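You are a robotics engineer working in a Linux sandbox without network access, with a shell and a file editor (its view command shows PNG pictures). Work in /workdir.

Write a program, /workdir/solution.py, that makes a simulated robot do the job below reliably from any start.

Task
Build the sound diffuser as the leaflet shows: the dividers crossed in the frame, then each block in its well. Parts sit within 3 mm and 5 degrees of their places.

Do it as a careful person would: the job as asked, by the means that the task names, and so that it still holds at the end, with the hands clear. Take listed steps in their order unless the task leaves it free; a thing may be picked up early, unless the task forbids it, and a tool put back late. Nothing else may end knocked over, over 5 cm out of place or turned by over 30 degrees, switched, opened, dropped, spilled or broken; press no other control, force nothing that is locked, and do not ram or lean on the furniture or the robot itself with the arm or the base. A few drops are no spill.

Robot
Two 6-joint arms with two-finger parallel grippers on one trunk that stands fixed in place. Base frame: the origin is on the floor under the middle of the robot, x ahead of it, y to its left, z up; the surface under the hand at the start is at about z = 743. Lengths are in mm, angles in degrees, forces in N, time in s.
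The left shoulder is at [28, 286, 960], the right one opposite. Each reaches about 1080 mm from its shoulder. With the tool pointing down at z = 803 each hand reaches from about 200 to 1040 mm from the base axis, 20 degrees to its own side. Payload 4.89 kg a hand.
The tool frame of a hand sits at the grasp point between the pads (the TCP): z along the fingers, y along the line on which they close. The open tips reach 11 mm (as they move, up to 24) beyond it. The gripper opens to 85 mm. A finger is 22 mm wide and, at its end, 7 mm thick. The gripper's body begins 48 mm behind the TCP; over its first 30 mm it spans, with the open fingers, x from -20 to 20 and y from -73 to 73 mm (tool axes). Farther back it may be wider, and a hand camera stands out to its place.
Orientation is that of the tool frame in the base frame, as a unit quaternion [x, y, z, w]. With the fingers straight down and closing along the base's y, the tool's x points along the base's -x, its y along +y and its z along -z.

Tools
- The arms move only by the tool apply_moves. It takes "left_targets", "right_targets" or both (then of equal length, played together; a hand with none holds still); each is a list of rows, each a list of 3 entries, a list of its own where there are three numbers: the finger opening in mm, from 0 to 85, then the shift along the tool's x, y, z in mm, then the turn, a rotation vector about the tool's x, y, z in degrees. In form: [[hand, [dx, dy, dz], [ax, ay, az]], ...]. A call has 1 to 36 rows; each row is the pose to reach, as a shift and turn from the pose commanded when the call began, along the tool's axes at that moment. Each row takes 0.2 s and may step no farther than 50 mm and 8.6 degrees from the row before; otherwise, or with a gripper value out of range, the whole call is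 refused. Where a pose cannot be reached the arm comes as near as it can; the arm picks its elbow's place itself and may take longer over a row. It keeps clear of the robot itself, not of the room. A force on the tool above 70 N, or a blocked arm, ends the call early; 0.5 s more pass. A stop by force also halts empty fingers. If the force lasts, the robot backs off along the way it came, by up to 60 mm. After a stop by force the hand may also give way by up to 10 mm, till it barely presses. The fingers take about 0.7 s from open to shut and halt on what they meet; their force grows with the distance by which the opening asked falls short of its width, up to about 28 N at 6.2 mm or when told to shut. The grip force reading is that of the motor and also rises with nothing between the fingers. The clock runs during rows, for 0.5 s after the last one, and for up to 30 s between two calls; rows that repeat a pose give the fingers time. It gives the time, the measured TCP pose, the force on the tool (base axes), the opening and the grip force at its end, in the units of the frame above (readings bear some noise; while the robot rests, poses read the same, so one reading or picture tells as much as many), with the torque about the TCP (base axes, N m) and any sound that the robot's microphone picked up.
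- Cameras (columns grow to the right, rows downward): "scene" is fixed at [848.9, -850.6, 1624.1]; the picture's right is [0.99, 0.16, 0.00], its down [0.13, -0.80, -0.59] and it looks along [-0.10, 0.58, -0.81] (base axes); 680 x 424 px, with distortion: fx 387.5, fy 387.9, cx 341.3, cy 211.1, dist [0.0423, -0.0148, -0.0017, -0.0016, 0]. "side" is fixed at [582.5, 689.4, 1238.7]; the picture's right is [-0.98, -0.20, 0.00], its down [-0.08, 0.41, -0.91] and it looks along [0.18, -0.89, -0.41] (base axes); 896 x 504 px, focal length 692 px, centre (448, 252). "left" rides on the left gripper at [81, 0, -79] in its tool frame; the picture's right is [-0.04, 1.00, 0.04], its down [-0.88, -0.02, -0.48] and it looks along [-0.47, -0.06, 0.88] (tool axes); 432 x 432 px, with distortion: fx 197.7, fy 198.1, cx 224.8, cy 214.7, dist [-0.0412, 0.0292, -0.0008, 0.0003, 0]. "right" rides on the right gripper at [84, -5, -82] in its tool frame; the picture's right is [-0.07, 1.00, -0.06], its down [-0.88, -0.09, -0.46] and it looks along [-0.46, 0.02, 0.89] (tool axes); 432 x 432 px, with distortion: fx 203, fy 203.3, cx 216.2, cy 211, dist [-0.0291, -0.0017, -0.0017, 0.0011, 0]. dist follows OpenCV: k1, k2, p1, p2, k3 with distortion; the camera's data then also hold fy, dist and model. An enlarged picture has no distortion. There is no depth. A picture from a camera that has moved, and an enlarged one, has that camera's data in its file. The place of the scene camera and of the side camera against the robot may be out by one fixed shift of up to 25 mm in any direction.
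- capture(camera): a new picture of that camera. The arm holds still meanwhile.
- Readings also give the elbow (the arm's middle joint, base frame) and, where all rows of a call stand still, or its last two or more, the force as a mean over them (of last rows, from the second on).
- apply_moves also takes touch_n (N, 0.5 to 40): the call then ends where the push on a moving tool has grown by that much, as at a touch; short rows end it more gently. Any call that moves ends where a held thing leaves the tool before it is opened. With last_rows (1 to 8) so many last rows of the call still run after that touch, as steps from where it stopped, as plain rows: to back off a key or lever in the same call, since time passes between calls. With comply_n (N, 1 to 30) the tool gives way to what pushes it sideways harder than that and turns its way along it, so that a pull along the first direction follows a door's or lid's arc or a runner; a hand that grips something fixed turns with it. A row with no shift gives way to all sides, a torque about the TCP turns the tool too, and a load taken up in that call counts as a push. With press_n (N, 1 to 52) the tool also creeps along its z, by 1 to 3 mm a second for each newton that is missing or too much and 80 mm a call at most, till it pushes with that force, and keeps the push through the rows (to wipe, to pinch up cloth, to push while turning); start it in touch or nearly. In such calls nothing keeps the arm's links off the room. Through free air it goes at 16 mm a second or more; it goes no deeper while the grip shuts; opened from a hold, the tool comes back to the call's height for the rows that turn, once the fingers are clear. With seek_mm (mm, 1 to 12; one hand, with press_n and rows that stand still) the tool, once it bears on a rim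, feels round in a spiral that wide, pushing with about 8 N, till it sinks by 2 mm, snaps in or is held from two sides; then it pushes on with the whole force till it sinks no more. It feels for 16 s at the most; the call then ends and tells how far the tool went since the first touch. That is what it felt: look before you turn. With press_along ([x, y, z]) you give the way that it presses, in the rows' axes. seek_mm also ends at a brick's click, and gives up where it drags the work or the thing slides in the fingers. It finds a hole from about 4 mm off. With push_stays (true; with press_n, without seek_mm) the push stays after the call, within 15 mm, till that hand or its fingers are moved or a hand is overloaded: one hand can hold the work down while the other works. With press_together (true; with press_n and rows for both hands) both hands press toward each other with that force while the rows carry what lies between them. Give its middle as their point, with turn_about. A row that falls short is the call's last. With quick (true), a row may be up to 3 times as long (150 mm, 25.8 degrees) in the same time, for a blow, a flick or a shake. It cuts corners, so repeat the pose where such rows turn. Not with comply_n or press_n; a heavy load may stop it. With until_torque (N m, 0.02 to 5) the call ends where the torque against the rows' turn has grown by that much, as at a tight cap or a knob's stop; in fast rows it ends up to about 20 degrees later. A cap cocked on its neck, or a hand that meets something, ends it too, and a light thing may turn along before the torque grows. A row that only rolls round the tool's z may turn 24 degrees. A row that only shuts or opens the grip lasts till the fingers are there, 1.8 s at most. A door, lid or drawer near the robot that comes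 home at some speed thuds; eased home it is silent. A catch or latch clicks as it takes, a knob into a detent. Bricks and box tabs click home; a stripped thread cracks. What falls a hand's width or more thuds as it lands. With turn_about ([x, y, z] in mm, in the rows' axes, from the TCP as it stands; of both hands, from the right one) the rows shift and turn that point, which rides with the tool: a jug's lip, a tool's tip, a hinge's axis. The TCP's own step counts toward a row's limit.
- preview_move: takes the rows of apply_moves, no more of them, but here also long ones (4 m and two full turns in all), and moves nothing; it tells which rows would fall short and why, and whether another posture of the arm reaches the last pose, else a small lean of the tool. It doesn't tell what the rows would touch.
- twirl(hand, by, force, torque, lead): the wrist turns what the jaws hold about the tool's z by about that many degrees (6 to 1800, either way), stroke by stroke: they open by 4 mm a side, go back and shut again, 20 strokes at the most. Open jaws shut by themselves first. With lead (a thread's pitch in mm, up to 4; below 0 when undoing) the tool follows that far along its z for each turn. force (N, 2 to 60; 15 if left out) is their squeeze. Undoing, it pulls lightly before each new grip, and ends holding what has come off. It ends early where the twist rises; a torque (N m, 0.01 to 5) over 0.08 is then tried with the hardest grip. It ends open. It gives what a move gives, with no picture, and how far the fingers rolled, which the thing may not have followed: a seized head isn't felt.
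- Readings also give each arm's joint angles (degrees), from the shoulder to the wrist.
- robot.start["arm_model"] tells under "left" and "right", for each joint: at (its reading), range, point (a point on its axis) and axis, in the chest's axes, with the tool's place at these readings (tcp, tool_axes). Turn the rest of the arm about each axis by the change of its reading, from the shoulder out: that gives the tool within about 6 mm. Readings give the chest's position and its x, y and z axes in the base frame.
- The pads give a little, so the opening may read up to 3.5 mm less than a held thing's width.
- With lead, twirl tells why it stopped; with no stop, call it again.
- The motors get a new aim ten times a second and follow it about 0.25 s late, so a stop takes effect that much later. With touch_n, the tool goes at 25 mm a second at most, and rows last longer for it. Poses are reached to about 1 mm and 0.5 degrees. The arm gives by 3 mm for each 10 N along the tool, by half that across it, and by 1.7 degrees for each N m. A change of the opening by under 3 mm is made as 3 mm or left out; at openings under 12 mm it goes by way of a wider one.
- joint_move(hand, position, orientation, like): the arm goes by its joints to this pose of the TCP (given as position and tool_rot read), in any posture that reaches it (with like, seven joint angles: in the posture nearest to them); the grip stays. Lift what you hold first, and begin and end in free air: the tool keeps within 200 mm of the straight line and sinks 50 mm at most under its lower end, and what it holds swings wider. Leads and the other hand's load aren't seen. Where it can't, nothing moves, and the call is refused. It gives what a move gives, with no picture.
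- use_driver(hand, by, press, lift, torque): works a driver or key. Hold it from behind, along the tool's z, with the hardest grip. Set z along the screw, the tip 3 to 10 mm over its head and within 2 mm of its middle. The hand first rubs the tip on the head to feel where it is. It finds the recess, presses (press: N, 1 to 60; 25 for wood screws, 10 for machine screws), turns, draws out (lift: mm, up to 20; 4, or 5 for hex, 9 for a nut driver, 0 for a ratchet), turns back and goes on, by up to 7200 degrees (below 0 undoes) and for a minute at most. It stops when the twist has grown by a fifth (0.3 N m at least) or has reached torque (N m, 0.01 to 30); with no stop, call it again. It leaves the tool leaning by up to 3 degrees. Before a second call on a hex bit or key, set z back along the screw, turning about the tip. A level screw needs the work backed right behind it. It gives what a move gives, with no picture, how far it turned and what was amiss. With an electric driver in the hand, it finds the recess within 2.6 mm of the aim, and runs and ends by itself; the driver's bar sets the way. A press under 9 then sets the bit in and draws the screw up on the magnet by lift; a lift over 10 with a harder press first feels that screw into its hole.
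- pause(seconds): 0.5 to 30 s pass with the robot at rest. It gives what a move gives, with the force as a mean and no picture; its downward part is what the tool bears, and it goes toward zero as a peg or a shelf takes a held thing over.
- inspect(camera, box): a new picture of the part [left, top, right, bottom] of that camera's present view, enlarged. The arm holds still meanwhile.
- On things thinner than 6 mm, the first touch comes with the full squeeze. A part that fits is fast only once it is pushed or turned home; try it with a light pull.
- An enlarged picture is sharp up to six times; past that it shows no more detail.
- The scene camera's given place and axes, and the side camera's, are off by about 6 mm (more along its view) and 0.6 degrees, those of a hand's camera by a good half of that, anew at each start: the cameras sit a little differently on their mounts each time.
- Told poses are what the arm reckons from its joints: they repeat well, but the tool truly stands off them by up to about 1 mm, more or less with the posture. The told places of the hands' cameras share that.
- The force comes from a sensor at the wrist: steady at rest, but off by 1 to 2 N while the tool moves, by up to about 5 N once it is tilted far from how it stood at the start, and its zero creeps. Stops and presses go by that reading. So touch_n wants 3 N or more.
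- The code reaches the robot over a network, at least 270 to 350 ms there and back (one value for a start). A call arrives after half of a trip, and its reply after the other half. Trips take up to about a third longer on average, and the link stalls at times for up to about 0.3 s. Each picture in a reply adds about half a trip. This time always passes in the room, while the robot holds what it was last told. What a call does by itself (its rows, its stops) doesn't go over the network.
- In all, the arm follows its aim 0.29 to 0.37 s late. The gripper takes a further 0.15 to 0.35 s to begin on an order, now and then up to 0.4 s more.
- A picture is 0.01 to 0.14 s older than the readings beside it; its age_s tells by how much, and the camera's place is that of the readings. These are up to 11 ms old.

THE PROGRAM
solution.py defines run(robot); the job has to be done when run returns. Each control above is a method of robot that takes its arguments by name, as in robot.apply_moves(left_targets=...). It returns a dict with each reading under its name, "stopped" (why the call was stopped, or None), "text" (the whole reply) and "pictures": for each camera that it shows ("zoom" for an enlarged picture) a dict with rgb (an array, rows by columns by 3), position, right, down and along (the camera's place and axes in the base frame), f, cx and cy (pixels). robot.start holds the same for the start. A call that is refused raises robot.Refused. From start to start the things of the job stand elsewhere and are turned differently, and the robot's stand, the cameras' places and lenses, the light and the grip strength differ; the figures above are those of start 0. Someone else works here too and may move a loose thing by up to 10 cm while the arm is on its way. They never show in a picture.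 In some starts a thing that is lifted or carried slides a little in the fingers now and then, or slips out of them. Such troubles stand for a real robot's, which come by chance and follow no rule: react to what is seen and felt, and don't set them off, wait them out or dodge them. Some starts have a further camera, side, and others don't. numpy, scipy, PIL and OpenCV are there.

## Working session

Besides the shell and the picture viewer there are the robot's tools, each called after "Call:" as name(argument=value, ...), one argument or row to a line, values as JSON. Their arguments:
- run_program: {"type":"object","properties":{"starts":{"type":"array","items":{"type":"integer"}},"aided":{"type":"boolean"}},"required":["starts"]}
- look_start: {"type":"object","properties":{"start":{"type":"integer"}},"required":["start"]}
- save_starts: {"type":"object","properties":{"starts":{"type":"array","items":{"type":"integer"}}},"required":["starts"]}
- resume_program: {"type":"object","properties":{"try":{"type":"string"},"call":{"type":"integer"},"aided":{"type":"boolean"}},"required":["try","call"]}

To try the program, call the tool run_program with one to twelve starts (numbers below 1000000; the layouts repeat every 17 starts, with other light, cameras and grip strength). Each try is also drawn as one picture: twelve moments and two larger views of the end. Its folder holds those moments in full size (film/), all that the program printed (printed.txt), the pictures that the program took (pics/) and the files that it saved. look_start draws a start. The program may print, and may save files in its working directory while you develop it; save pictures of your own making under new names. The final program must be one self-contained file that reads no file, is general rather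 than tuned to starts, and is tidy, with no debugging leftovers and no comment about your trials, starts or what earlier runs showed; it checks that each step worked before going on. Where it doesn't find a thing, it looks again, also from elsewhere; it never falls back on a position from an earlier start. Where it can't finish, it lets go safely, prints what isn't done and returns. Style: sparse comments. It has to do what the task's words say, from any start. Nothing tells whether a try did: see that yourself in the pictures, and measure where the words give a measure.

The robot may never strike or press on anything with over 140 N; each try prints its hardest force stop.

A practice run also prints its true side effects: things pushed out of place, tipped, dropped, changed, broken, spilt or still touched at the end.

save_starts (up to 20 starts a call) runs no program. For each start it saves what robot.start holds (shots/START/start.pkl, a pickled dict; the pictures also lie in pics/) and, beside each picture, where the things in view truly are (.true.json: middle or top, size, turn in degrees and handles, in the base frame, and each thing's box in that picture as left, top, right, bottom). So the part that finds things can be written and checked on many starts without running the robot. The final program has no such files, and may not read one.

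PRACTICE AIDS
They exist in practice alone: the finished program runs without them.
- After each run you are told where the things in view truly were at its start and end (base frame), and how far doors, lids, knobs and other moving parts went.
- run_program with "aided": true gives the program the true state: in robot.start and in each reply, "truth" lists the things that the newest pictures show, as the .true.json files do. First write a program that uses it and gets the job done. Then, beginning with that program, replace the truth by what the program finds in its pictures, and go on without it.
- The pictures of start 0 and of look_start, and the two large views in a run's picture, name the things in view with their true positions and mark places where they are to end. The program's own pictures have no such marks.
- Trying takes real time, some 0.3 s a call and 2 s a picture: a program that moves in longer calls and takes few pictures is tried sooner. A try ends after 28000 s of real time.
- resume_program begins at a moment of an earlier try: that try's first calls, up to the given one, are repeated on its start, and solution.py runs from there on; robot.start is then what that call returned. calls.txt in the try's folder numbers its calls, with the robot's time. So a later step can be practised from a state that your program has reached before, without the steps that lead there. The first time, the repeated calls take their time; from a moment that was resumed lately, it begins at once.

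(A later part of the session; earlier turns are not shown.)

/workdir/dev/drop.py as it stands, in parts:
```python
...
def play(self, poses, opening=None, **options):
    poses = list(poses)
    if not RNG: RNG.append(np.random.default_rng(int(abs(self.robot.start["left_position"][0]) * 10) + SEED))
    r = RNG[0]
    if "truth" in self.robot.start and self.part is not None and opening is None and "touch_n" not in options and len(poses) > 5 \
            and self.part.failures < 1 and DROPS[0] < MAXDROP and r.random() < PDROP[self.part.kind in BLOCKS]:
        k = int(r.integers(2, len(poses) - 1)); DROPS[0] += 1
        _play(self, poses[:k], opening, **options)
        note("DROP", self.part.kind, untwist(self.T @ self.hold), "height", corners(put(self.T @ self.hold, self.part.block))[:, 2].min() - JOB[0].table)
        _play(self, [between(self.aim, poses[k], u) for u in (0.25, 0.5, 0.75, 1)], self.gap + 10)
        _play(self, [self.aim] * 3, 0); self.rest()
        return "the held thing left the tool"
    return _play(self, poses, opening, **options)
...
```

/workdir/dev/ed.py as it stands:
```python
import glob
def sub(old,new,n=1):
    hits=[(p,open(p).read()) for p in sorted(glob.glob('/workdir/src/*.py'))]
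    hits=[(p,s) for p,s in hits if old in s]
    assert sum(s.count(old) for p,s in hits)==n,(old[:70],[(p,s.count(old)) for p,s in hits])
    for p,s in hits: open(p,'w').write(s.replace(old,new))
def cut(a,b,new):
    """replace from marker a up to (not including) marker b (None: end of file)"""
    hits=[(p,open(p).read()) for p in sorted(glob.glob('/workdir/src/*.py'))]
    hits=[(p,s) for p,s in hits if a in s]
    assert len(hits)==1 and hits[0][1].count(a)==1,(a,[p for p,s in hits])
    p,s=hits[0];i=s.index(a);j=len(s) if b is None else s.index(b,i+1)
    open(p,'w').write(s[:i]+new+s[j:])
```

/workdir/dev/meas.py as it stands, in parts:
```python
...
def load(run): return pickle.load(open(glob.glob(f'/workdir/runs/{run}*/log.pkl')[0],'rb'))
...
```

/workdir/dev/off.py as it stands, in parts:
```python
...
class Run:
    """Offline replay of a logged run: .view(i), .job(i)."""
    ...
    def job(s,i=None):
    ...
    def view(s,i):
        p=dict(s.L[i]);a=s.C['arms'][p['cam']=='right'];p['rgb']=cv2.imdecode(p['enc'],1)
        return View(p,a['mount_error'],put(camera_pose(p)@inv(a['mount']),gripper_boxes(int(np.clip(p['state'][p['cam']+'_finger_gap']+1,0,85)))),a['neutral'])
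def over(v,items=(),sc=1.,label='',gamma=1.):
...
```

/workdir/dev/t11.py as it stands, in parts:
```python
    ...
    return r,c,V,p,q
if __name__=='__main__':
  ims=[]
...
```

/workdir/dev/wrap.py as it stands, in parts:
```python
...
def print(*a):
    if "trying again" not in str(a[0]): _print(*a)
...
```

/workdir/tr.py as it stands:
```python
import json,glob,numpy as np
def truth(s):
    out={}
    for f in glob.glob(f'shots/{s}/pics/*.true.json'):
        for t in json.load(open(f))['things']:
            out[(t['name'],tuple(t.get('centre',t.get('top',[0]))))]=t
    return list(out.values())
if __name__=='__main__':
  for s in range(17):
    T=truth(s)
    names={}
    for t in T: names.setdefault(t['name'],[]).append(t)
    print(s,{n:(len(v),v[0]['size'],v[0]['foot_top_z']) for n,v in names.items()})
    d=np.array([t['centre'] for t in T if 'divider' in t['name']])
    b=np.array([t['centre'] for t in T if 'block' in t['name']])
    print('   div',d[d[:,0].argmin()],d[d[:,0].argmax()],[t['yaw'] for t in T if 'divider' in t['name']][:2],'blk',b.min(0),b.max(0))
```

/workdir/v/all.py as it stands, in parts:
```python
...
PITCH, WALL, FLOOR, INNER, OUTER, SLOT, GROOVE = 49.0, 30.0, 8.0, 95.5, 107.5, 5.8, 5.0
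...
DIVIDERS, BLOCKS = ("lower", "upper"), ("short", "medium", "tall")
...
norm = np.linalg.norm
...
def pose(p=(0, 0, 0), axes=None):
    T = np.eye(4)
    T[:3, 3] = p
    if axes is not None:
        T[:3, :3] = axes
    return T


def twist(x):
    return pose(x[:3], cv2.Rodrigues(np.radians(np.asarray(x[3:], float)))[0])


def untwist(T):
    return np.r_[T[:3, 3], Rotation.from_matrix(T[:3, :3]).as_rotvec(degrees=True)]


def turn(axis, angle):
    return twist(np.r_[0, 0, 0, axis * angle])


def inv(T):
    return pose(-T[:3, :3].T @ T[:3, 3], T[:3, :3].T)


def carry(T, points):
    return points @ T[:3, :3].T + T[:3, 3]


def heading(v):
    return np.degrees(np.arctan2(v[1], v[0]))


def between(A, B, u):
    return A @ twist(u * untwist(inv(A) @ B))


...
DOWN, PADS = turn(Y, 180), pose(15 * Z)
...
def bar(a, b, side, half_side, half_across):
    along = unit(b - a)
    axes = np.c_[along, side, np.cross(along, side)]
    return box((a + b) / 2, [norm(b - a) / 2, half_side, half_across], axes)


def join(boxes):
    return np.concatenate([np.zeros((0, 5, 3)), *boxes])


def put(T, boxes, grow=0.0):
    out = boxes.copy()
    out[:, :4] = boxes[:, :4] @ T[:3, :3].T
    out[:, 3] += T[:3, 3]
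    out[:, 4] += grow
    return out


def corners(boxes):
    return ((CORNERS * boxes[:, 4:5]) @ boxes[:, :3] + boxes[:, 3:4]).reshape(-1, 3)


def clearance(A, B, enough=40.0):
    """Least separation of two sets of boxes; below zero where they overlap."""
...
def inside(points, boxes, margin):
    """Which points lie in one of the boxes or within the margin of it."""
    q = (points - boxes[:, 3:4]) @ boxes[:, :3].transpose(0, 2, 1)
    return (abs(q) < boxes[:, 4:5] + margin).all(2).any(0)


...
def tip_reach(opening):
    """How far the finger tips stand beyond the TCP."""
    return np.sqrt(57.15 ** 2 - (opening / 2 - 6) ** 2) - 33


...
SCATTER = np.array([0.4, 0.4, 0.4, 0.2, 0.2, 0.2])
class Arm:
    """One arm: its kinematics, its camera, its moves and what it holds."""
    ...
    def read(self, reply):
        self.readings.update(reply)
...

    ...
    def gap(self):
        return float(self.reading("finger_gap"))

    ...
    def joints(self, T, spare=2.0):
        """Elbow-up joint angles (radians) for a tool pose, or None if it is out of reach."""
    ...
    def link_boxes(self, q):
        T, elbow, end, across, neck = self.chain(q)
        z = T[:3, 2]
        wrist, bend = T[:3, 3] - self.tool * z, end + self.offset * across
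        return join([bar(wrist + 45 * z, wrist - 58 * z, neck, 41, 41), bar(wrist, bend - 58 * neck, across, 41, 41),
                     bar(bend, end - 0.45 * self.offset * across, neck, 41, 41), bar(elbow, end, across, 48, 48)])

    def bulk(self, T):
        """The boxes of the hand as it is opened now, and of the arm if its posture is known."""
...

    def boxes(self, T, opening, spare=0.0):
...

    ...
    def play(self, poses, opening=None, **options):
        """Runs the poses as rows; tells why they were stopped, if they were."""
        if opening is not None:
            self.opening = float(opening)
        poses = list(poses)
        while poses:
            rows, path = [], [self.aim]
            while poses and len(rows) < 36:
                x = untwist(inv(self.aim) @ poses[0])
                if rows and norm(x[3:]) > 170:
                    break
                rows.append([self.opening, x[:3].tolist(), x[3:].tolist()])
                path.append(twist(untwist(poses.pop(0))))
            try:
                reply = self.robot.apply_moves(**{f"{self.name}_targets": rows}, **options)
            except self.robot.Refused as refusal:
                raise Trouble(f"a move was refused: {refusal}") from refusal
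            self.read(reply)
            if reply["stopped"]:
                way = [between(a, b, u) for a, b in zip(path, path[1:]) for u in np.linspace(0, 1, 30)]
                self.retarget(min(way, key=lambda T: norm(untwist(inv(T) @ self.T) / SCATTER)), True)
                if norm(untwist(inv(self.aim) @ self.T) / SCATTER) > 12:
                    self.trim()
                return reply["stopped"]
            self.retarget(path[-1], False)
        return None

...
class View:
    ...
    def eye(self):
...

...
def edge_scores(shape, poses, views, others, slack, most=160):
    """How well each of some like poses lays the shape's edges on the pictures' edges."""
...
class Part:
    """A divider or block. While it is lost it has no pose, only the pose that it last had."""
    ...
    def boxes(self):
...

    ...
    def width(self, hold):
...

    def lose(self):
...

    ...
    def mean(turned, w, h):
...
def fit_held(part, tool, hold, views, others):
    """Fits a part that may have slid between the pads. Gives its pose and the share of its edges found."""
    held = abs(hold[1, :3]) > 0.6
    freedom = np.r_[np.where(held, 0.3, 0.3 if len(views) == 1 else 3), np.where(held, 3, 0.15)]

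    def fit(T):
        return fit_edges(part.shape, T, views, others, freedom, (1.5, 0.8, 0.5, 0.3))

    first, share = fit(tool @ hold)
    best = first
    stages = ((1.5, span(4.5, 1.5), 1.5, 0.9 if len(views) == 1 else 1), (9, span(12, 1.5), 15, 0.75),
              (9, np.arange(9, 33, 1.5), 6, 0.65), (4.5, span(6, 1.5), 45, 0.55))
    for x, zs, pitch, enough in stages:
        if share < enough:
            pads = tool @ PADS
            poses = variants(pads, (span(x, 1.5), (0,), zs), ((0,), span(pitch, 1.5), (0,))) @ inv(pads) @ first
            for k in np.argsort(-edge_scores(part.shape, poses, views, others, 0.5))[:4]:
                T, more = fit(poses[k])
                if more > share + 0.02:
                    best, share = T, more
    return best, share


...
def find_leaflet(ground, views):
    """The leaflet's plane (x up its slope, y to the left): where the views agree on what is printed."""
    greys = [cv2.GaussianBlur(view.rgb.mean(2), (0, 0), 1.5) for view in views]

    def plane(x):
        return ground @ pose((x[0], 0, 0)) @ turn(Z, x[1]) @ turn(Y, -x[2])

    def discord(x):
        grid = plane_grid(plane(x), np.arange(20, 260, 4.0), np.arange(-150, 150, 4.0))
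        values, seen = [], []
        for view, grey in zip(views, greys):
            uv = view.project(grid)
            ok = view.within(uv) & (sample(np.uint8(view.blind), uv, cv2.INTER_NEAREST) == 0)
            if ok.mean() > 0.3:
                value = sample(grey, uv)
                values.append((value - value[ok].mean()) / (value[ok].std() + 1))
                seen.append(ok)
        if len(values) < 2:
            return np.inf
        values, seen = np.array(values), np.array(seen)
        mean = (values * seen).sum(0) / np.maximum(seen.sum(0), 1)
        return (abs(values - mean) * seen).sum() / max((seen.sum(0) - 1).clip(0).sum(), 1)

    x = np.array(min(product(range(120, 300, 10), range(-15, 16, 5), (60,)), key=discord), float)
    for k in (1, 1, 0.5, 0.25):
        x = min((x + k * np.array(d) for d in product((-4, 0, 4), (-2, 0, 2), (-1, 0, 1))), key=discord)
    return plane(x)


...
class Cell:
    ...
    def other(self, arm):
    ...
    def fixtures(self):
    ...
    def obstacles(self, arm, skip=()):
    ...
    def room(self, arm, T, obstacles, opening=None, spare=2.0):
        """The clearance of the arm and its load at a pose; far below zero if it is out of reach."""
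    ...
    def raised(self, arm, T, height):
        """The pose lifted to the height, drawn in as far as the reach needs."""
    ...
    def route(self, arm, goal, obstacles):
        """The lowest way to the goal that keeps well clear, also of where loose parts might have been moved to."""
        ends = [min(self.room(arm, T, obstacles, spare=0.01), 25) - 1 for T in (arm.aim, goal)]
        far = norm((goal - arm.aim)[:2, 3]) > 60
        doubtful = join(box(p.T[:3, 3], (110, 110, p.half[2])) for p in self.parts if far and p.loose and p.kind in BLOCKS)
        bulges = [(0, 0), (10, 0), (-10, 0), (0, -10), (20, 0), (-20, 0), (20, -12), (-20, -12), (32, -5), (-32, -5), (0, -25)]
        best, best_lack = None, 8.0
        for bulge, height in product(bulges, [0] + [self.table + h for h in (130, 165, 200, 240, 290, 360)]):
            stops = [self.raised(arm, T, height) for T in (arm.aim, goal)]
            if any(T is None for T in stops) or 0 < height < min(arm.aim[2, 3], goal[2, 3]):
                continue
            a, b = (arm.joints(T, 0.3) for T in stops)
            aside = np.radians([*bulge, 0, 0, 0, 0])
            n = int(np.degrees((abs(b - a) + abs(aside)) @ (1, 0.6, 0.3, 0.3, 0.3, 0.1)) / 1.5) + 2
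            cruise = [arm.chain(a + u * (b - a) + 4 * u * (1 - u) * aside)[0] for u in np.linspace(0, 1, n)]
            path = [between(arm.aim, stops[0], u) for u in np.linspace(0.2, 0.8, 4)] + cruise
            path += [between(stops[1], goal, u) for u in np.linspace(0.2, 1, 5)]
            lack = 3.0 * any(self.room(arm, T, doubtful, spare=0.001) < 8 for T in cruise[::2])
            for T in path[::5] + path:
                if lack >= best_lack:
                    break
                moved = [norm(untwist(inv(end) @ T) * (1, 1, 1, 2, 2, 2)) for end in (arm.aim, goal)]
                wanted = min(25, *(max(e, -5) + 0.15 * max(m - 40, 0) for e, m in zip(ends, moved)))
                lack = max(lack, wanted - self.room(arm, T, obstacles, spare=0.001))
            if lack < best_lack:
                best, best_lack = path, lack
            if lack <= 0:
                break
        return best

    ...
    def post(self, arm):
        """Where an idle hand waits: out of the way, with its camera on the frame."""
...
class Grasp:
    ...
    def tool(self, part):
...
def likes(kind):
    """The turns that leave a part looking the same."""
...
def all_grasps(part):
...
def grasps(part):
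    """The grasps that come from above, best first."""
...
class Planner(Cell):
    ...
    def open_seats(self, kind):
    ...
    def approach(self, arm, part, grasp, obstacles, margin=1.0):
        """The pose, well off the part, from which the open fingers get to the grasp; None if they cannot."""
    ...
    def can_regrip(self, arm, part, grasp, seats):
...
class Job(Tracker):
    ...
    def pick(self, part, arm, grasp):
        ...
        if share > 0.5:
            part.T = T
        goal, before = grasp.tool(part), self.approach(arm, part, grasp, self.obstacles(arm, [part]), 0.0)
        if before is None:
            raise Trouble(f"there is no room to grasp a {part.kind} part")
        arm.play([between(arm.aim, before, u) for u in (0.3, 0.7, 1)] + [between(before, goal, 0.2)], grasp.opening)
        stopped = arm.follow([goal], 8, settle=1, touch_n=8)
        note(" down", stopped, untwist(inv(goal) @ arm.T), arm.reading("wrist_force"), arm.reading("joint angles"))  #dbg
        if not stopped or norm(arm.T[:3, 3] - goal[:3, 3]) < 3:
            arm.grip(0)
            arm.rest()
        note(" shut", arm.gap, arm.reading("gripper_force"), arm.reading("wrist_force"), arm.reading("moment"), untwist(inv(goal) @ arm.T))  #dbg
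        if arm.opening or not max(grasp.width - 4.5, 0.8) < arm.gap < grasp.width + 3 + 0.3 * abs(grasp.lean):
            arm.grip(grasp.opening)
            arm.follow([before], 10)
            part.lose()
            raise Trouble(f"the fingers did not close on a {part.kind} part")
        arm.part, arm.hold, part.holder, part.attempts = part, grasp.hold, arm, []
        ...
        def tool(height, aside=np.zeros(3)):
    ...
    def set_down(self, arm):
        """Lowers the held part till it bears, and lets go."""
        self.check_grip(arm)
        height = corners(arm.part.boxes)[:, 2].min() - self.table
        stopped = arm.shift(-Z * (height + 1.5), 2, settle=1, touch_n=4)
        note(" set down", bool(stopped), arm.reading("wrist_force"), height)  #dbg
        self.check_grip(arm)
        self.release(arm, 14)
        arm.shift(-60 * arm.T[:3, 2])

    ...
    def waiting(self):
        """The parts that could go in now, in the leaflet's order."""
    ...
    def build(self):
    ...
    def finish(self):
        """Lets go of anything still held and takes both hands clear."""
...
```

```bash
cd /workdir && cat dev/t_plan.py; ls runs | sed 's/_start.*//' | uniq -c; nproc; grep -n "leant\|out of reach" runs/014_start0/calls.txt runs/014_start0/printed.txt | head -3; python3 - <<'E'
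import pickle
L=pickle.load(open('/workdir/runs/014_start0/log.pkl','rb'))
print(L[231]['state']['text'])
E
```

```text
exec(open('/workdir/dev/off.py').read())
for d in sorted(glob.glob('runs/007*')):
    C=pickle.load(open(d+'/cell.pkl','rb'));s=int(d.split('start')[-1])
    if len(sys.argv)>1 and str(s) not in sys.argv: continue
    class R: start=C['start']
    c=Job(R);c.frame,c.scale,c.surveyed=C['frame'],C['scale'],True
    c.plan={w:{'t':'tall','s':'short','m':'medium','.':None}[k] for w,k in zip(product(range(4),repeat=2),'tsm..mtsst.mm.st')}
    c.leaflet=put(c.ground@pose((190 if s!=5 else 133,0,0))@turn(Y,-60),slab((0,320),(-110,250),(-6,0)))
    c.parts=[Part(t['name'].split()[0],pose(t['centre'])@turn(Z,t['yaw']),c.scale) for t in truth(s)]
    out=[];t0=time.time()
    for kind in SIZES:
        for _ in range(9):
            ps=[p for p in c.parts if p.kind==kind and p.seat is None];seats=c.open_seats(kind)
            if not ps:break
            r=c.choose(ps,seats)
            if r is None: out.append(f'FAIL {kind} {ps[0].T[:2,3]}');ps[0].seat=ps[0].T=seats[0];continue
            p,a,g=r;tl=lambda g:round(np.degrees(np.arcsin(g.hold[0,2])))
            o=f'{kind[0]}{a.name[0].upper()}{tl(g)}'+(f'/{g.lean}' if g.lean else '')
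            w=c.seating(a,p,g.hold,seats,c.obstacles(a,[c.other(a),p]),0)
            if w is None and kind in BLOCKS: p.T=c.spare_place(a,p,g.hold);out.append(o+'v');continue
            if w is None:
                T,g=c.meeting(a,p,g.hold,seats);a=c.other(a);w=c.seating(a,p,g.hold,seats,c.obstacles(a,[c.other(a),p]),0);o+=f'>{tl(g)}'
            p.seat,p.T=w[1:];out.append(o)
    print(s,*out,'%.0fs'%(time.time()-t0))
      1 002
      1 003
      1 005
      1 006
      8 007
      2 008
      1 009
      6 010
     12 011
      6 012
     12 013
     10 014
2
t: 924.5
left_position: [448.9, 418.4, 1060.5]
left_tool_rot: [0.441, 0.843, -0.141, 0.275]
left_wrist_force: [1.6, -0.4, 0.2]
left_moment: [0.06, 0.21, -0.16]
left_finger_gap: 84.7
left_gripper_force: 0.1
left_joint angles: [-44.6, -25.9, 0.0, 126.8, 94.3, 54.6, -102.0]
left_elbow: [-67.0, 285.0, 1341.9]
right_position: [819.2, -191.2, 854.6]
right_tool_rot: [0.069, 0.917, -0.03, 0.393]
right_wrist_force: [0.0, -2.8, 0.5]
right_moment: [0.39, 0.18, 0.29]
right_finger_gap: 45.2
right_gripper_force: 27.7
right_joint angles: [11.5, 46.0, 0.0, 94.7, 185.4, 104.5, 14.2]
right_elbow: [358.0, -352.0, 1255.2]
right joints allow a turn about the tool's z of: [160.0, -190.0]
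the right forearm leant on something, up to 50 N
chest position: [0.0, -0.0, 960.0]
chest axes: [[1.0, 0.0, 0.0], [0.0, 1.0, 0.0], [0.0, 0.0, 1.0]]
hardest press of base, trunk or arm so far: 53 N
```

```bash
cd /workdir && python3 - <<'E'
exec(open('dev/ed.py').read())
sub('''        return join([bar(wrist + 45 * z, wrist - 58 * z, neck, 41, 41), bar(wrist, bend - 58 * neck, across, 41, 41),
                     bar(bend, end - 0.45 * self.offset * across, neck, 41, 41), bar(elbow, end, across, 48, 48)])
''','''        return join([bar(wrist + 45 * z, wrist - 60 * z, neck, 45, 45), bar(wrist, bend - 60 * neck, across, 45, 45),
                     bar(bend, end - 70 * np.sign(self.offset) * across, Z, 70, 70), bar(elbow, end, across, 66, 66)])
''')
sub('''            self.read(reply)
            if reply["stopped"]:
''','''            self.read(reply)
            if "out of reach" in reply["text"]:
                self.aim, self.doubt = self.T, np.diag((2 * SCATTER) ** 2)
                return "out of reach"
            if reply["stopped"]:
''')
sub('''        ends = [min(self.room(arm, T, obstacles, spare=0.01), 25) - 1 for T in (arm.aim, goal)]
        far = norm((goal - arm.aim)[:2, 3]) > 60
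''','''        start = self.raised(arm, arm.aim, 0)
        if start is None:
            return None
        ends = [min(self.room(arm, T, obstacles, spare=0.01), 25) - 1 for T in (start, goal)]
        far = norm((goal - start)[:2, 3]) > 60
''')
sub('''            stops = [self.raised(arm, T, height) for T in (arm.aim, goal)]
            if any(T is None for T in stops) or 0 < height < min(arm.aim[2, 3], goal[2, 3]):''','''            stops = [self.raised(arm, T, height) for T in (start, goal)]
            if any(T is None for T in stops) or 0 < height < min(start[2, 3], goal[2, 3]):''')
sub('''[between(arm.aim, stops[0], u) for u''','''[between(start, stops[0], u) for u''')
sub('''for end in (arm.aim, goal)]''','''for end in (start, goal)]''')
sub('''        if not stopped or norm(arm.T[:3, 3] - goal[:3, 3]) < 3:
''','''        if norm(arm.T[:3, 3] - goal[:3, 3]) < 3.5:
''')
sub('''            for k in np.argsort(-edge_scores(part.shape, poses, views, others, 0.5))[:4]:
                T, more = fit(poses[k])
''','''            ranked = poses[np.argsort(-edge_scores(part.shape, poses, views, others, 0.5))]
            for rough in islice((T for T in ranked if inside(tips, put(T, part.block), 0).any()), 4):
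                T, more = fit(rough)
''')
sub('''    first, share = fit(tool @ hold)
    best = first
''','''    tips = carry(tool, np.array(list(product((-10, 0, 10), (0,), tip_reach(part.width(hold)) - np.array([2, 15])))))
    first, share = fit(tool @ hold)
    best = first
''')
E
cat > dev/fuzz.py <<'E'
"""Kinematic fuzzer: whole job logic with vision stubbed."""
exec(open('/workdir/dev/off.py').read())
import traceback,os
NOTES=[]
def note(*a): NOTES.append(' '.join(str(round(x,2)) if isinstance(x,float) else str(x) for x in a))
_print=print
print=lambda *a:None
def states():
    f='/workdir/v/states.pkl'
    if os.path.exists(f): return pickle.load(open(f,'rb'))
    S=[]
    for d in sorted(glob.glob('/workdir/runs/01[34]_*')):
        r=Run(d.split('/')[-1]);i=next(i for i,p in enumerate(r.L) if p['job']['surveyed'])
        J=r.L[i]['job'];fin=r.C['parts']
        S.append((d.split('/')[-1],r.C['start'],J))
    pickle.dump(S,open(f,'wb'));return S
class Refused(Exception): pass
class Fake:
    Refused=Refused
    def __init__(s,start,rng): s.start,s.rng=start,rng;s.cmd={};s.gap={};s.held={};s.calls=0;s.true={};s.drops=0;s.hits=[];s.t=0
    def reply(s,stopped=None,text=''):
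        r=dict(stopped=stopped,text=text)
        for n,T in s.cmd.items():
            r[n+'_position']=T[:3,3];r[n+'_tool_rot']=Rotation.from_matrix(T[:3,:3]).as_quat();r[n+'_finger_gap']=s.gap[n]
        return r
    def pause(s,seconds): return s.reply()
    def solid(s,skip):
        return join([s.job.fixtures()]+[put(T,p.block) for p,T in s.true.items() if p not in skip and not any(h and h[0] is p for h in s.held.values())])
    def land(s,p,T0,height):
        c,rng=s.job,s.rng;O=s.solid([p])
        for _ in range(300):
            if height<35 and p.kind in DIVIDERS and abs(T0[2,2])>.99: return s.home[p]
            sp=4 if height<35 else 45
            xy=T0[:2,3]+rng.normal(0,sp+_*.3,2);up=rng.random()<(.9 if height<35 else .4) and p.kind in BLOCKS
            R=turn(Z,rng.uniform(0,360))@(np.eye(4) if up else turn(X,rng.choice([90,-90])))
            if height<35 and abs(T0[2,2])>.99 and up: R=turn(Z,heading(T0[:,0])+rng.normal(0,5))
            h=abs(R[2,:3])@p.half
            T=pose((*xy,c.table+h))@R
            if clearance(put(T,p.block),O[1:])>0: return T
            q=carry(inv(c.frame),T[:3,3])
            if abs(q[:2]).max()<OUTER*c.scale and (p.kind in BLOCKS or p.kind=='upper'):
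                T=pose((*xy,c.frame[2,3]+h+.01))@R
                if clearance(put(T,p.block),O[1:])>-.1: return T
            if len(c.rack) and inside(pose((*xy,c.table+1))[None,:3,3],c.rack,0)[0]:
                T=pose((*xy,c.table+h+14))@R
                if clearance(put(T,p.block),O[1:])>0: return T
        return s.home[p]
    def apply_moves(s,touch_n=None,**k):
        (key,rows),=k.items();n=key.split('_')[0];c=s.job;arm=c.arms[n=='right'];T0=prev=s.cmd[n];rng=s.rng;s.calls+=1
        if len(rows)>36: raise Refused('rows')
        for op,d,w in rows:
            T=T0@twist(np.r_[d,w]);x=untwist(inv(prev)@T);prev=T
            if norm(x[:3])>50 or norm(x[3:])>8.6 or not 0<=op<=85: s.hits.append('REFUSED %s %s'%(x,op));raise Refused('step')
        for i,(op,d,w) in enumerate(rows):
            T=T0@twist(np.r_[d,w]);s.t+=.2
            if arm.joints(T,0.0001) is None:
                note('OUT OF REACH',traceback.extract_stack()[-4].name,traceback.extract_stack()[-5].name);return s.reply(None,'out of reach')
            moved=norm(untwist(inv(s.cmd[n])@T));s.cmd[n]=T;h=s.held.get(n)
            if h and op>0:
                s.held[n]=h=None
            if not h:
                if op==0 and s.gap[n]>0:
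                    tips=carry(T,np.array([[x,0,z] for x in (-9,0,9) for z in (tip_reach(s.gap[n])-3,21.5 if s.gap[n]<25 else 5,5)]))
                    for p,P in s.true.items():
                        if inside(tips,put(P,p.block),0.).any():
                            H=inv(T)@P
                            if p.kind in DIVIDERS and .6<abs(H[1,1])<.9999 and s.grasp is not None: H=s.grasp.hold
                            s.held[n]=h=[p,H];s.gap[n]=p.width(H);s.home[p]=P
                            s.fate=rng.choice(['no','slide','early','late'],p=FATES) if s.drops<MAXDROP and not s.held.get(c.other(arm).name) else 'no';s.when=rng.uniform(15,30) if s.fate=='early' else rng.uniform(30,450);s.way=0
                if not h: s.gap[n]=op
            if h:
                p=h[0];s.true[p]=T@h[1];s.way+=moved
                if s.fate!='no' and s.way>s.when and touch_n is None:
                    f,s.fate=s.fate,'no'
                    if f=='slide': h[1]=PADS@twist([rng.normal(0,1),0,rng.uniform(0,6),0,rng.normal(0,2.5),0])@inv(PADS)@h[1]
                    else:
                        s.held[n]=None;s.gap[n]=0;s.drops+=1;s.true[p]=s.land(p,s.true[p],s.way)
                        note('DROP',f,p.kind,untwist(inv(c.ground)@s.true[p])[:3],'up %.1f'%s.true[p][2,2])
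                        return s.reply('the held thing left the tool')
            if moved>0 and touch_n is None and (i%2==0):
                o=c.other(arm);B=arm.boxes(T,s.gap[n]);O=join([s.solid([]),o.bulk(s.cmd[o.name])])
                d=clearance(B,O,1)
                if d<-4: s.hits.append('HIT %.0f %s/%s'%(d,traceback.extract_stack()[-4].name,traceback.extract_stack()[-5].name));note(s.hits[-1],n,T[:3,3])
        return s.reply()
class V:
    fingers=join([])
def look(self,points=None,margin=0): return V()
Arm.look=look
def near(p,T,d): return norm(corners(put(T,p.block)).mean(0)-R.true[p][:3,3])<d
def settle(p,T,views,others,reach=6): return (same(p,T),.9) if near(p,T,8) else (T,.1)
def same(p,T): return min((R.true[p]@L for L in likes(p.kind)),key=lambda U:norm(untwist(inv(U)@T)))
def fit_held(p,tool,hold,views,others): return same(p,tool@hold),.9
def fit_edges(shape,T,*a): return T,.9
class J2(Job):
    def survey(s): pass
    def see_frame(s,arm,points=None): return [],np.eye(4)
    def audit(s,views):
        gone=[p for p in s.parts if p.loose and not near(p,p.T,8)]
        for p in gone: p.lose()
        return not gone
    def locate(s,p,views,q): return (R.true[p],.85) if norm((R.true[p][:3,3]-q)[:2])<200 else (None,0)
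    def review(s,arm,parts): pass
    def pick(s,p,arm,g):
        R.grasp=g;rng=R.rng
        if p.kind in BLOCKS and R.moves<2 and rng.random()<PMOVE and abs(R.true[p][2,2])>.99 and R.true[p][2,3]<s.table+60:
            for _ in range(50):
                T=pose(rng.uniform(50,100)*turn(Z,rng.uniform(0,360))[:3,0])@R.true[p]@turn(Z,rng.normal(0,15))
                if clearance(put(T,p.block),R.solid([p])[1:])>8 and min(norm((T[:3,3]-a.base)[:2]) for a in s.arms)<1065: R.true[p]=T;R.moves+=1;note('MOVED',p.kind,T[:3,3]);break
        return super().pick(p,arm,g)
FATES,MAXDROP,PMOVE=[.6,.2,.05,.15],4,.1
def trial(seed):
    global R
    S=states();name,start,J=S[seed%len(S)];NOTES.clear();all_grasps.cache_clear()
    R=Fake(start,np.random.default_rng(seed));c=R.job=J2(R);R.home={};R.moves=0;R.fate='no';R.grasp=None
    for k in('frame','scale','leaflet','rack','plan','surveyed'): setattr(c,k,J[k])
    for a,d in zip(c.arms,J['arms']):
        a.mount,a.mount_error=d['mount'],d['mount_error'];R.cmd[a.name]=a.aim=c.post(a);R.gap[a.name]=85
    for a in c.arms: a.read(R.reply())
    for k,T,seat,h in J['parts']:
        p=Part(k,T,c.scale);c.parts.append(p);R.true[p]=T
    t0=time.time()
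    try:
        c.build()
    except Exception: note(traceback.format_exc());R.hits.append('CRASH')
    c.finish()
    n=sum(p.seat is not None for p in c.parts)
    from collections import Counter
    tr=Counter(l[8:].replace('the left ','').replace('the right ','')[:24] for l in NOTES if l.startswith('TROUBLE') and 'slipped' not in l and 'left the tool' not in l)
    _print(seed,name,'OK' if n==18 else 'FAIL %d'%n,'drops',R.drops,'aside',sum('set down' in l for l in NOTES),'ho',sum('taken' in l for l in NOTES),dict(tr) or '',dict(Counter(h.split()[0]+h.split()[-1] for h in R.hits)) or '',[l for l in NOTES if l.startswith('OUT')][:2] or '','%.0fs'%(time.time()-t0),flush=True)
    open('/workdir/v/fuzz/%d.txt'%seed,'w').write('\n'.join(NOTES))
    return c
if __name__=='__main__':
    os.makedirs('/workdir/v/fuzz',exist_ok=True)
    if 'calm' in sys.argv: FATES,PMOVE=[1,0,0,0],0
    for seed in eval(sys.argv[1]): trial(seed)
E
export OMP_NUM_THREADS=1 OPENBLAS_NUM_THREADS=1; python3 dev/fuzz.py "[0]" calm; (python3 dev/fuzz.py "range(1,22,2)" calm > v/f1.txt &  python3 dev/fuzz.py "range(2,22,2)" calm > v/f2.txt; wait); cat v/f1.txt v/f2.txt
```

```text
0 013_start102 OK drops 0 aside 0 ho 1    16s
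1 013_start103 OK drops 0 aside 0 ho 0    15s
3 013_start107 OK drops 0 aside 1 ho 0    17s
5 013_start109 OK drops 0 aside 1 ho 0    15s
7 013_start114 OK drops 0 aside 0 ho 0    17s
9 013_start116 OK drops 0 aside 0 ho 0    20s
11 013_start118 OK drops 0 aside 0 ho 0    19s
13 014_start1 OK drops 0 aside 0 ho 0    19s
15 014_start11 OK drops 0 aside 0 ho 0    16s
17 014_start14 OK drops 0 aside 0 ho 0    17s
19 014_start4 OK drops 0 aside 0 ho 0    18s
21 014_start8 OK drops 0 aside 0 ho 0    19s
2 013_start105 OK drops 0 aside 0 ho 0    13s
4 013_start108 OK drops 0 aside 1 ho 0    15s
6 013_start111 OK drops 0 aside 1 ho 0    13s
8 013_start115 OK drops 0 aside 0 ho 0    14s
10 013_start117 OK drops 0 aside 0 ho 0    15s
12 014_start0 OK drops 0 aside 0 ho 2    20s
14 014_start10 OK drops 0 aside 0 ho 0    22s
16 014_start12 OK drops 0 aside 1 ho 0    19s
18 014_start2 OK drops 0 aside 0 ho 1    17s
20 014_start6 OK drops 0 aside 1 ho 0    17s
```

```bash
cd /workdir && export OMP_NUM_THREADS=1 OPENBLAS_NUM_THREADS=1; (timeout 560 python3 dev/fuzz.py "range(101,200,2)" > v/f1.txt &  timeout 560 python3 dev/fuzz.py "range(100,200,2)" > v/f2.txt; wait); cat v/f1.txt v/f2.txt | wc -l;  cat v/f1.txt v/f2.txt | grep -E "FAIL|\{|\[" | cut -c1-200
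```

```text
64
101 014_start1 FAIL 2 drops 2 aside 0 ho 0 {'the fingers did not clos': 6}   7s
103 014_start11 FAIL 2 drops 1 aside 0 ho 0 {'the fingers did not clos': 6}   8s
105 014_start14 OK drops 4 aside 1 ho 1 {'the fingers did not clos': 1}   23s
107 014_start4 FAIL 2 drops 1 aside 0 ho 0 {'the fingers did not clos': 6}   8s
109 014_start8 FAIL 4 drops 2 aside 0 ho 0 {'the fingers did not clos': 12}   19s
111 013_start103 OK drops 2 aside 0 ho 0   ['OUT OF REACH insert deliver'] 22s
117 013_start114 FAIL 2 drops 1 aside 0 ho 0 {'the fingers did not clos': 6}   7s
119 013_start116 OK drops 4 aside 0 ho 2   ['OUT OF REACH insert deliver', 'OUT OF REACH shift insert'] 20s
123 014_start1 FAIL 2 drops 1 aside 0 ho 0 {'the fingers did not clos': 7}   10s
125 014_start11 FAIL 2 drops 1 aside 0 ho 0 {'the fingers did not clos': 6}   10s
127 014_start14 OK drops 4 aside 2 ho 1 {'the fingers did not clos': 4}   36s
129 014_start4 FAIL 5 drops 1 aside 0 ho 0 {'the fingers did not clos': 6}   11s
131 014_start8 FAIL 5 drops 1 aside 0 ho 0 {'the fingers did not clos': 6}   11s
133 013_start103 FAIL 1 drops 2 aside 1 ho 0 {'the fingers did not clos': 6}   8s
135 013_start107 OK drops 4 aside 1 ho 1   ['OUT OF REACH insert deliver', 'OUT OF REACH insert deliver'] 28s
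139 013_start114 FAIL 2 drops 1 aside 0 ho 0 {'the fingers did not clos': 6}   9s
145 014_start1 OK drops 3 aside 0 ho 0  {'HITwithdraw/step': 1}  24s
147 014_start11 FAIL 1 drops 3 aside 1 ho 0 {'the fingers did not clos': 4}   13s
149 014_start14 FAIL 17 drops 4 aside 0 ho 0    21s
151 014_start4 FAIL 2 drops 1 aside 0 ho 0 {'the fingers did not clos': 6}   7s
153 014_start8 FAIL 5 drops 2 aside 0 ho 1 {'the fingers did not clos': 6}   10s
155 013_start103 FAIL 13 drops 3 aside 1 ho 0 {'a move was refused: step': 106} {'REFUSED88.80499999999992': 109}  28s
157 013_start107 OK drops 4 aside 2 ho 1   ['OUT OF REACH shift hand_over'] 27s
159 013_start109 FAIL 2 drops 3 aside 0 ho 1 {'the fingers did not clos': 5}   9s
100 014_start0 FAIL 2 drops 2 aside 1 ho 1 {'the fingers did not clos': 8}   21s
106 014_start2 OK drops 3 aside 0 ho 2   ['OUT OF REACH insert deliver', 'OUT OF REACH insert deliver'] 20s
110 013_start102 FAIL 2 drops 2 aside 0 ho 1    6s
114 013_start108 FAIL 5 drops 2 aside 0 ho 0 {'the fingers did not clos': 5}   11s
116 013_start111 OK drops 3 aside 1 ho 0  {'HITwithdraw/step': 1}  18s
120 013_start117 FAIL 2 drops 1 aside 0 ho 0 {'the fingers did not clos': 6}   9s
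124 014_start10 FAIL 2 drops 1 aside 0 ho 0 {'the fingers did not clos': 6}   11s
126 014_start12 OK drops 4 aside 3 ho 0 {'a short part does not go': 1}   25s
128 014_start2 FAIL 2 drops 1 aside 0 ho 0    4s
130 014_start6 OK drops 3 aside 1 ho 0  {'HITwithdraw/step': 2}  21s
132 013_start102 FAIL 2 drops 1 aside 1 ho 0    5s
136 013_start108 FAIL 2 drops 2 aside 0 ho 0 {'the fingers did not clos': 5}   9s
140 013_start115 FAIL 5 drops 1 aside 0 ho 0 {'the fingers did not clos': 6}   10s
144 014_start0 FAIL 2 drops 3 aside 1 ho 0    7s
146 014_start10 FAIL 2 drops 2 aside 0 ho 0 {'the fingers did not clos': 6}   8s
148 014_start12 FAIL 5 drops 2 aside 0 ho 1 {'the fingers did not clos': 6}   12s
152 014_start6 OK drops 3 aside 1 ho 1 {'the fingers did not clos': 4}   29s
154 013_start102 OK drops 4 aside 1 ho 1 {'the fingers did not clos': 2}   27s
158 013_start108 OK drops 1 aside 1 ho 1   ['OUT OF REACH shift hand_over'] 21s
162 013_start115 OK drops 4 aside 1 ho 0   ['OUT OF REACH insert deliver', 'OUT OF REACH insert deliver'] 23s
```

```bash
cd /workdir && python3 - <<'E'
exec(open('dev/ed.py').read())
sub("self.opening = float(opening)","self.opening = float(min(opening, 85))")
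s=open('dev/fuzz.py').read()
s=s.replace("for z in (tip_reach(s.gap[n])-3,21.5 if s.gap[n]<25 else 5,5)","for z in (tip_reach(s.gap[n])-3,tip_reach(max(s.gap[n]-14,5))-1,tip_reach(s.gap[n])-8,5)")
open('dev/fuzz.py','w').write(s)
E
for s in 110 128 132 144 149; do echo $s; grep -E "DROP|TROUBLE|clearing" v/fuzz/$s.txt | grep -v -E "slipped|left the"; done; for s in 145 116 130; do grep -B4 -m1 HIT v/fuzz/$s.txt | cut -c1-150; done; grep -B3 -A2 -m1 "OUT OF" v/fuzz/119.txt v/fuzz/162.txt | cut -c1-200
```

```text
110
DROP late lower [148.41  84.59   2.65] up 0.0
DROP late lower [-111.94  147.75    2.65] up 0.0
128
DROP early lower [105.28 269.61  16.61] up 0.0
132
DROP early lower [113.99 262.91  16.65] up 0.0
clearing upper 2.46
144
DROP early lower [106.13 274.78  16.66] up 0.0
clearing upper 16.78
DROP late upper [ 61.59 410.25   2.66] up 0.0
clearing upper 15.94
DROP early upper [ 56.8  411.11   2.66] up 0.0
clearing upper 8.68
149
DROP late short [-39.84 -46.91  57.97] up 0.0
DROP late short [-30.05   3.65  57.97] up 0.0
DROP late tall [ -62.86 -277.97   20.82] up 0.0
DROP late tall [ 134.89 -220.43   20.82] up 0.0
 shut 42.37 0.2 [0. 0. 0.] [0. 0. 0.] [0. 0. 0. 0. 0. 0.]
DROP early short [  50.48 -225.14   24.87] up 1.0
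 lifted the held thing left the tool 0.0 [0. 0. 0.] [0. 0. 0.]
TROUBLE a short part slipped from the fingers
HIT -9 withdraw/step right [ 861.42 -190.47  800.88]
 shut 43.66 0.1 [0. 0. 0.] [0. 0. 0.] [0. 0. 0. 0. 0. 0.]
DROP early tall [  32.84 -363.08   51.24] up 1.0
 lifted the held thing left the tool 0.0 [0. 0. 0.] [0. 0. 0.]
TROUBLE a tall part slipped from the fingers
HIT -7 withdraw/step right [ 852.58 -585.3   865.67]
 shut 45.25 0.1 [0. 0. 0.] [0. 0. 0.] [ 0.  0.  0. -0.  0.  0.]
DROP early tall [-185.1   -52.69   53.11] up 1.0
 lifted the held thing left the tool 0.0 [0. 0. 0.] [0. 0. 0.]
TROUBLE a tall part slipped from the fingers
HIT -8 withdraw/step left [654.69 -48.49 868.73]
v/fuzz/119.txt- hold1 0.90 [-0. -0.  0.  0. -0. -0.] gap 41.59
v/fuzz/119.txt- hold1 0.90 [-1.28 -0.    0.21 -0.   -2.16  0.  ] gap 41.59
v/fuzz/119.txt-  off [ 1.82 -0.   43.09  0.   -2.16 -0.  ] [0. 0. 0.]
v/fuzz/119.txt:OUT OF REACH insert deliver
v/fuzz/119.txt- hold1 0.90 [ 0. -0.  0.  0.  0.  0.] gap 41.59
v/fuzz/119.txt-  off [ 1.82 -0.   43.09  0.   -2.16 -0.  ] [0. 0. 0.]
--
v/fuzz/162.txt- hold1 0.90 [ 0. -0. -0. -0. -0. -0.] gap 44.68
v/fuzz/162.txt- hold1 0.90 [-0.    0.    1.91  0.   -3.12 -0.  ] gap 44.68
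v/fuzz/162.txt-  off [-0.   -0.99 64.51 -3.12  0.   -0.  ] [0. 0. 0.]
v/fuzz/162.txt:OUT OF REACH insert deliver
v/fuzz/162.txt- hold1 0.90 [-0.  0. -0.  0.  0.  0.] gap 44.68
v/fuzz/162.txt-  off [-0.   -0.99 64.51 -3.12  0.   -0.  ] [0. 0. 0.]
```

```bash
cd /workdir && export OMP_NUM_THREADS=1 OPENBLAS_NUM_THREADS=1; (timeout 570 python3 dev/fuzz.py "range(101,200,2)" > v/f1.txt &  timeout 570 python3 dev/fuzz.py "range(100,200,2)" > v/f2.txt; wait); cat v/f1.txt v/f2.txt | wc -l; cat v/f1.txt v/f2.txt | awk '{for(i=1;i<=NF;i++) if($i=="drops") s+=$(i+1)} END {print s" drops"}'; cat v/f1.txt v/f2.txt | grep -E "FAIL|\{'[^H]" | while read l; do echo "$l" | cut -c1-170; s=${l%% *}; grep -E "DROP" v/fuzz/$s.txt | tail -1; done
```

```text
55
166 drops
107 014_start4 FAIL 2 drops 1 aside 0 ho 0 {'the fingers did not clos': 6}   8s
DROP late lower [111.62 279.5   16.33] up 0.0
127 014_start14 OK drops 4 aside 0 ho 2 {'arm has no free way': 1} {'HITtravel/glance': 1, 'HITtravel/hand_over': 1, 'HITtravel/insert': 2, 'HITtravel/pick': 6, 'HITpick/
DROP early short [-192.06   26.52   20.82] up 0.0
129 014_start4 FAIL 5 drops 1 aside 0 ho 0 {'the fingers did not clos': 6}   10s
DROP late upper [-47.07 303.16  16.33] up 0.0
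131 014_start8 OK drops 3 aside 0 ho 3 {'arm has no free way': 1} {'HITtravel/glance': 1, 'HITtravel/hand_over': 6, 'HITshift/hand_over': 2, 'HITtravel/insert': 6, 'HITsh
DROP late upper [10.98 62.38 38.61] up 0.0
149 014_start14 FAIL 17 drops 4 aside 0 ho 0    19s
DROP late tall [ 134.89 -220.43   20.82] up 0.0
151 014_start4 FAIL 2 drops 2 aside 0 ho 0 {'the fingers did not clos': 5}   6s
DROP early lower [ 35.7  199.86  16.33] up 0.0
153 014_start8 OK drops 3 aside 0 ho 2 {'the fingers did not clos': 2}   21s
DROP early tall [-163.3  -449.57   47.65] up 1.0
110 013_start102 FAIL 2 drops 2 aside 0 ho 1    7s
DROP late lower [-111.94  147.75    2.65] up 0.0
120 013_start117 OK drops 4 aside 2 ho 2 {'arm has no free way': 2}  ['OUT OF REACH shift hand_over'] 30s
DROP late medium [ 124.16 -165.9    21.64] up 0.0
126 014_start12 OK drops 4 aside 3 ho 0 {'a short part does not go': 1}   23s
DROP late medium [ 90.16 -71.68  57.27] up 0.0
128 014_start2 FAIL 2 drops 1 aside 0 ho 0    4s
DROP early lower [105.28 269.61  16.61] up 0.0
132 013_start102 FAIL 2 drops 1 aside 1 ho 0    5s
DROP early lower [113.99 262.91  16.65] up 0.0
144 014_start0 FAIL 2 drops 3 aside 1 ho 0    7s
DROP early upper [ 56.8  411.11   2.66] up 0.0
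```

```bash
cd /workdir && for s in 127 131 120; do grep -B7 -A3 -m1 "no free" v/fuzz/$s.txt | cut -c1-140; echo; done; grep -B5 -m1 HIT v/fuzz/127.txt | cut -c1-140; cat > dev/t16.py <<'E'
__name__='x';exec(open('/workdir/dev/fuzz.py').read())
names=['body','body2','cable']+['pad','step','knuck','crank']*2+['cam','bracket','w3','w2','w1','fore']
def show(c,p):
    _print(' ',p.kind,untwist(inv(c.ground)@p.T)[:3],'long axis',(inv(c.ground)@p.T)[:3,0 if p.kind in DIVIDERS else 2])
    for a in c.arms:
        O=c.obstacles(a,[c.other(a),p]);G=[g for g in grasps(p) if a.joints(g.tool(p),.5) is not None];Rm=[c.room(a,g.tool(p),O,g.opening,.1) for g in G]
        ok=[g for g in G if c.approach(a,p,g,O,.25) is not None]
        _print('   ',a.name,len(G),max(Rm,default=None),len(ok),sum(c.can_regrip(a,p,g,c.open_seats(p.kind)) for g in ok[:3]),end=' ')
        if G:
            g=G[np.argmax(Rm)];B=a.boxes(g.tool(p),g.opening)
            M=np.array([[clearance(B[i:i+1],O[j:j+1]) for j in range(len(O))] for i in range(len(B))]);i,j=np.unravel_index(M.argmin(),M.shape);_print(names[i],j,O[j,4],end='')
        _print()
for seed in eval(sys.argv[1]):
    c=trial(seed)
    for p in c.parts:
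        if p.loose and (abs(p.T[2,2])<.97 or len(c.waiting())==1 and p in c.waiting()): show(c,p)
E
python3 dev/t16.py "[107,110,128,132,144,149]"
```

```text
search upper 0 170 5 0.85 [797.9   42.15 773.15  79.49  50.17  50.17]
pick upper left [797.9   42.15 773.15] share 0.90 moved [0. 0. 0. 0. 0. 0.] lean 0.0 cost 10.0
 down None [-0.  0.  0. -0. -0. -0.] [0. 0. 0.] [ -1.1   5.1   0.  107.1 112.2  90.   -1.1]
 shut 29.32 0.1 [0. 0. 0.] [0. 0. 0.] [-0.  0.  0. -0. -0. -0.]
 lifted None 29.32 [0. 0. 0.] [0. 0. 0.]
 hold1 0.90 [ 0. -0. 42.  0.  0.  0.] gap 29.32
 hold1 0.90 [ 39.71  79.22 259.9   44.24 -10.    24.15] gap 29.32
TROUBLE the right arm has no free way
TROUBLE a upper part slipped from the fingers
HIT -9 travel/glance left [658.65  -7.51 955.71]
search upper 0 170 5 0.85 [797.9   42.15 773.15  79.49  50.17  50.17]

search upper 0 170 5 0.85 [853.3   88.96 784.64 -75.19  59.14 -59.14]
pick upper left [853.3   88.96 784.64] share 0.90 moved [0. 0. 0. 0. 0. 0.] lean 0.0 cost 10.0
 down None [ 0.  0.  0. -0. -0.  0.] [0. 0. 0.] [ 13.1   5.    0.   98.8 103.8  90.   13.1]
 shut 28.59 0.2 [0. 0. 0.] [0. 0. 0.] [ 0.  0.  0. -0. -0.  0.]
 lifted None 28.59 [0. 0. 0.] [0. 0. 0.]
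 hold1 0.90 [-0.  0. 42.  0.  0. -0.] gap 28.59
 hold1 0.90 [180.42  22.12 204.1   42.76  17.11 -41.32] gap 28.59
TROUBLE the right arm has no free way
TROUBLE a upper part slipped from the fingers
HIT -7 travel/glance left [707.72  27.09 969.37]
search upper 0 170 5 0.85 [853.3   88.96 784.64 -75.19  59.14 -59.14]

pick medium right [ 963.13 -107.5   752.26] share 0.90 moved [0. 0. 0. 0. 0. 0.] lean 0.0 cost 163
 down None [-0. -0.  0. -0.  0. -0.] [0. 0. 0.] [ -0.5  -1.9   0.  103.7 101.8  89.8  -0.5]
 shut 43.28 0.1 [0. 0. 0.] [0. 0. 0.] [-0. -0.  0. -0.  0. -0.]
 lifted None 43.28 [0. 0. 0.] [0. 0. 0.]
 hold1 0.90 [-0. -0. -0.  0. -0.  0.] gap 43.28
 hold1 0.90 [ 0.  0. -0.  0. -0. -0.] gap 43.28
 set down False [0. 0. 0.] 6.0
TROUBLE the left arm has no free way
TROUBLE the left arm has no free way
pick medium right [ 628.62 -102.94  752.26] share 0.90 moved [-0.   1.5  0.   0.  -0.   0. ] lean 0.0 cost 44.0
 down None [-0. -0.  0. -0.  0.  0.] [0. 0. 0.] [ -0.5  -1.9   0.  103.7 101.8  89.8  -0.5]

 lifted None 29.32 [0. 0. 0.] [0. 0. 0.]
 hold1 0.90 [ 0. -0. 42.  0.  0.  0.] gap 29.32
 hold1 0.90 [ 39.71  79.22 259.9   44.24 -10.    24.15] gap 29.32
TROUBLE the right arm has no free way
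TROUBLE a upper part slipped from the fingers
HIT -9 travel/glance left [658.65  -7.51 955.71]
107 014_start4 FAIL 2 drops 1 aside 0 ho 0 {'the fingers did not clos': 6}   7s
  lower [111.62 279.5   16.33] long axis [-0.22 -0.98  0.  ]
    left 438 10.132913250041813 234 3 pad 3 [111.18  75.     2.8 ]
    right 2 -45.10205982080129 0 0 w1 6 [  5.59 100.17  25.  ]
110 013_start102 FAIL 2 drops 2 aside 0 ho 1    5s
  lower [148.41  84.59   2.65] long axis [-0.09  1.    0.  ]
    left 10 -28.67971706803378 0 0 w1 12 [105.82   2.65  15.92]
    right 207 -23.33620673558073 0 0 w1 5 [  6.37 114.1   25.  ]
128 014_start2 FAIL 2 drops 1 aside 0 ho 0    4s
  lower [105.28 269.61  16.61] long axis [0.12 0.99 0.  ]
    left 246 -7.206383793225243 0 0 w2 0 [ 625. 1200.   50.]
    right 33 -23.444502540615474 0 0 fore 21 [22.26 22.26 39.19]
132 013_start102 FAIL 2 drops 1 aside 1 ho 0    5s
  lower [113.99 262.91  16.65] long axis [0.26 0.97 0.  ]
    left 243 -4.823336414245421 0 0 step 3 [116.45  75.     3.18]
    right 24 -20.214967197554174 0 0 knuck 16 [105.82   2.65  15.92]
144 014_start0 FAIL 2 drops 3 aside 1 ho 0    6s
  upper [-300.    240.      2.66] long axis [ 1.   -0.09  0.  ]
    left 456 2.0327651197043224 56 3 pad 0 [ 625. 1200.   50.]
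    right 583 2.0327651197043224 112 3 pad 0 [ 625. 1200.   50.]
  lower [106.13 274.78  16.66] long axis [-0.05  1.    0.  ]
    left 236 -14.740547944667096 0 0 knuck 12 [106.03   2.66  15.95]
    right 45 -21.872440271189543 0 0 crank 12 [106.03   2.66  15.95]
149 014_start14 FAIL 17 drops 4 aside 0 ho 0    19s
  tall [ 134.89 -220.43   20.82] long axis [-0.05  1.    0.  ]
    left 90 -39.59095374171167 0 0 w1 18 [20.82 20.82 36.65]
    right 151 -10.939189433686202 0 0 step 0 [ 625. 1200.   50.]
```

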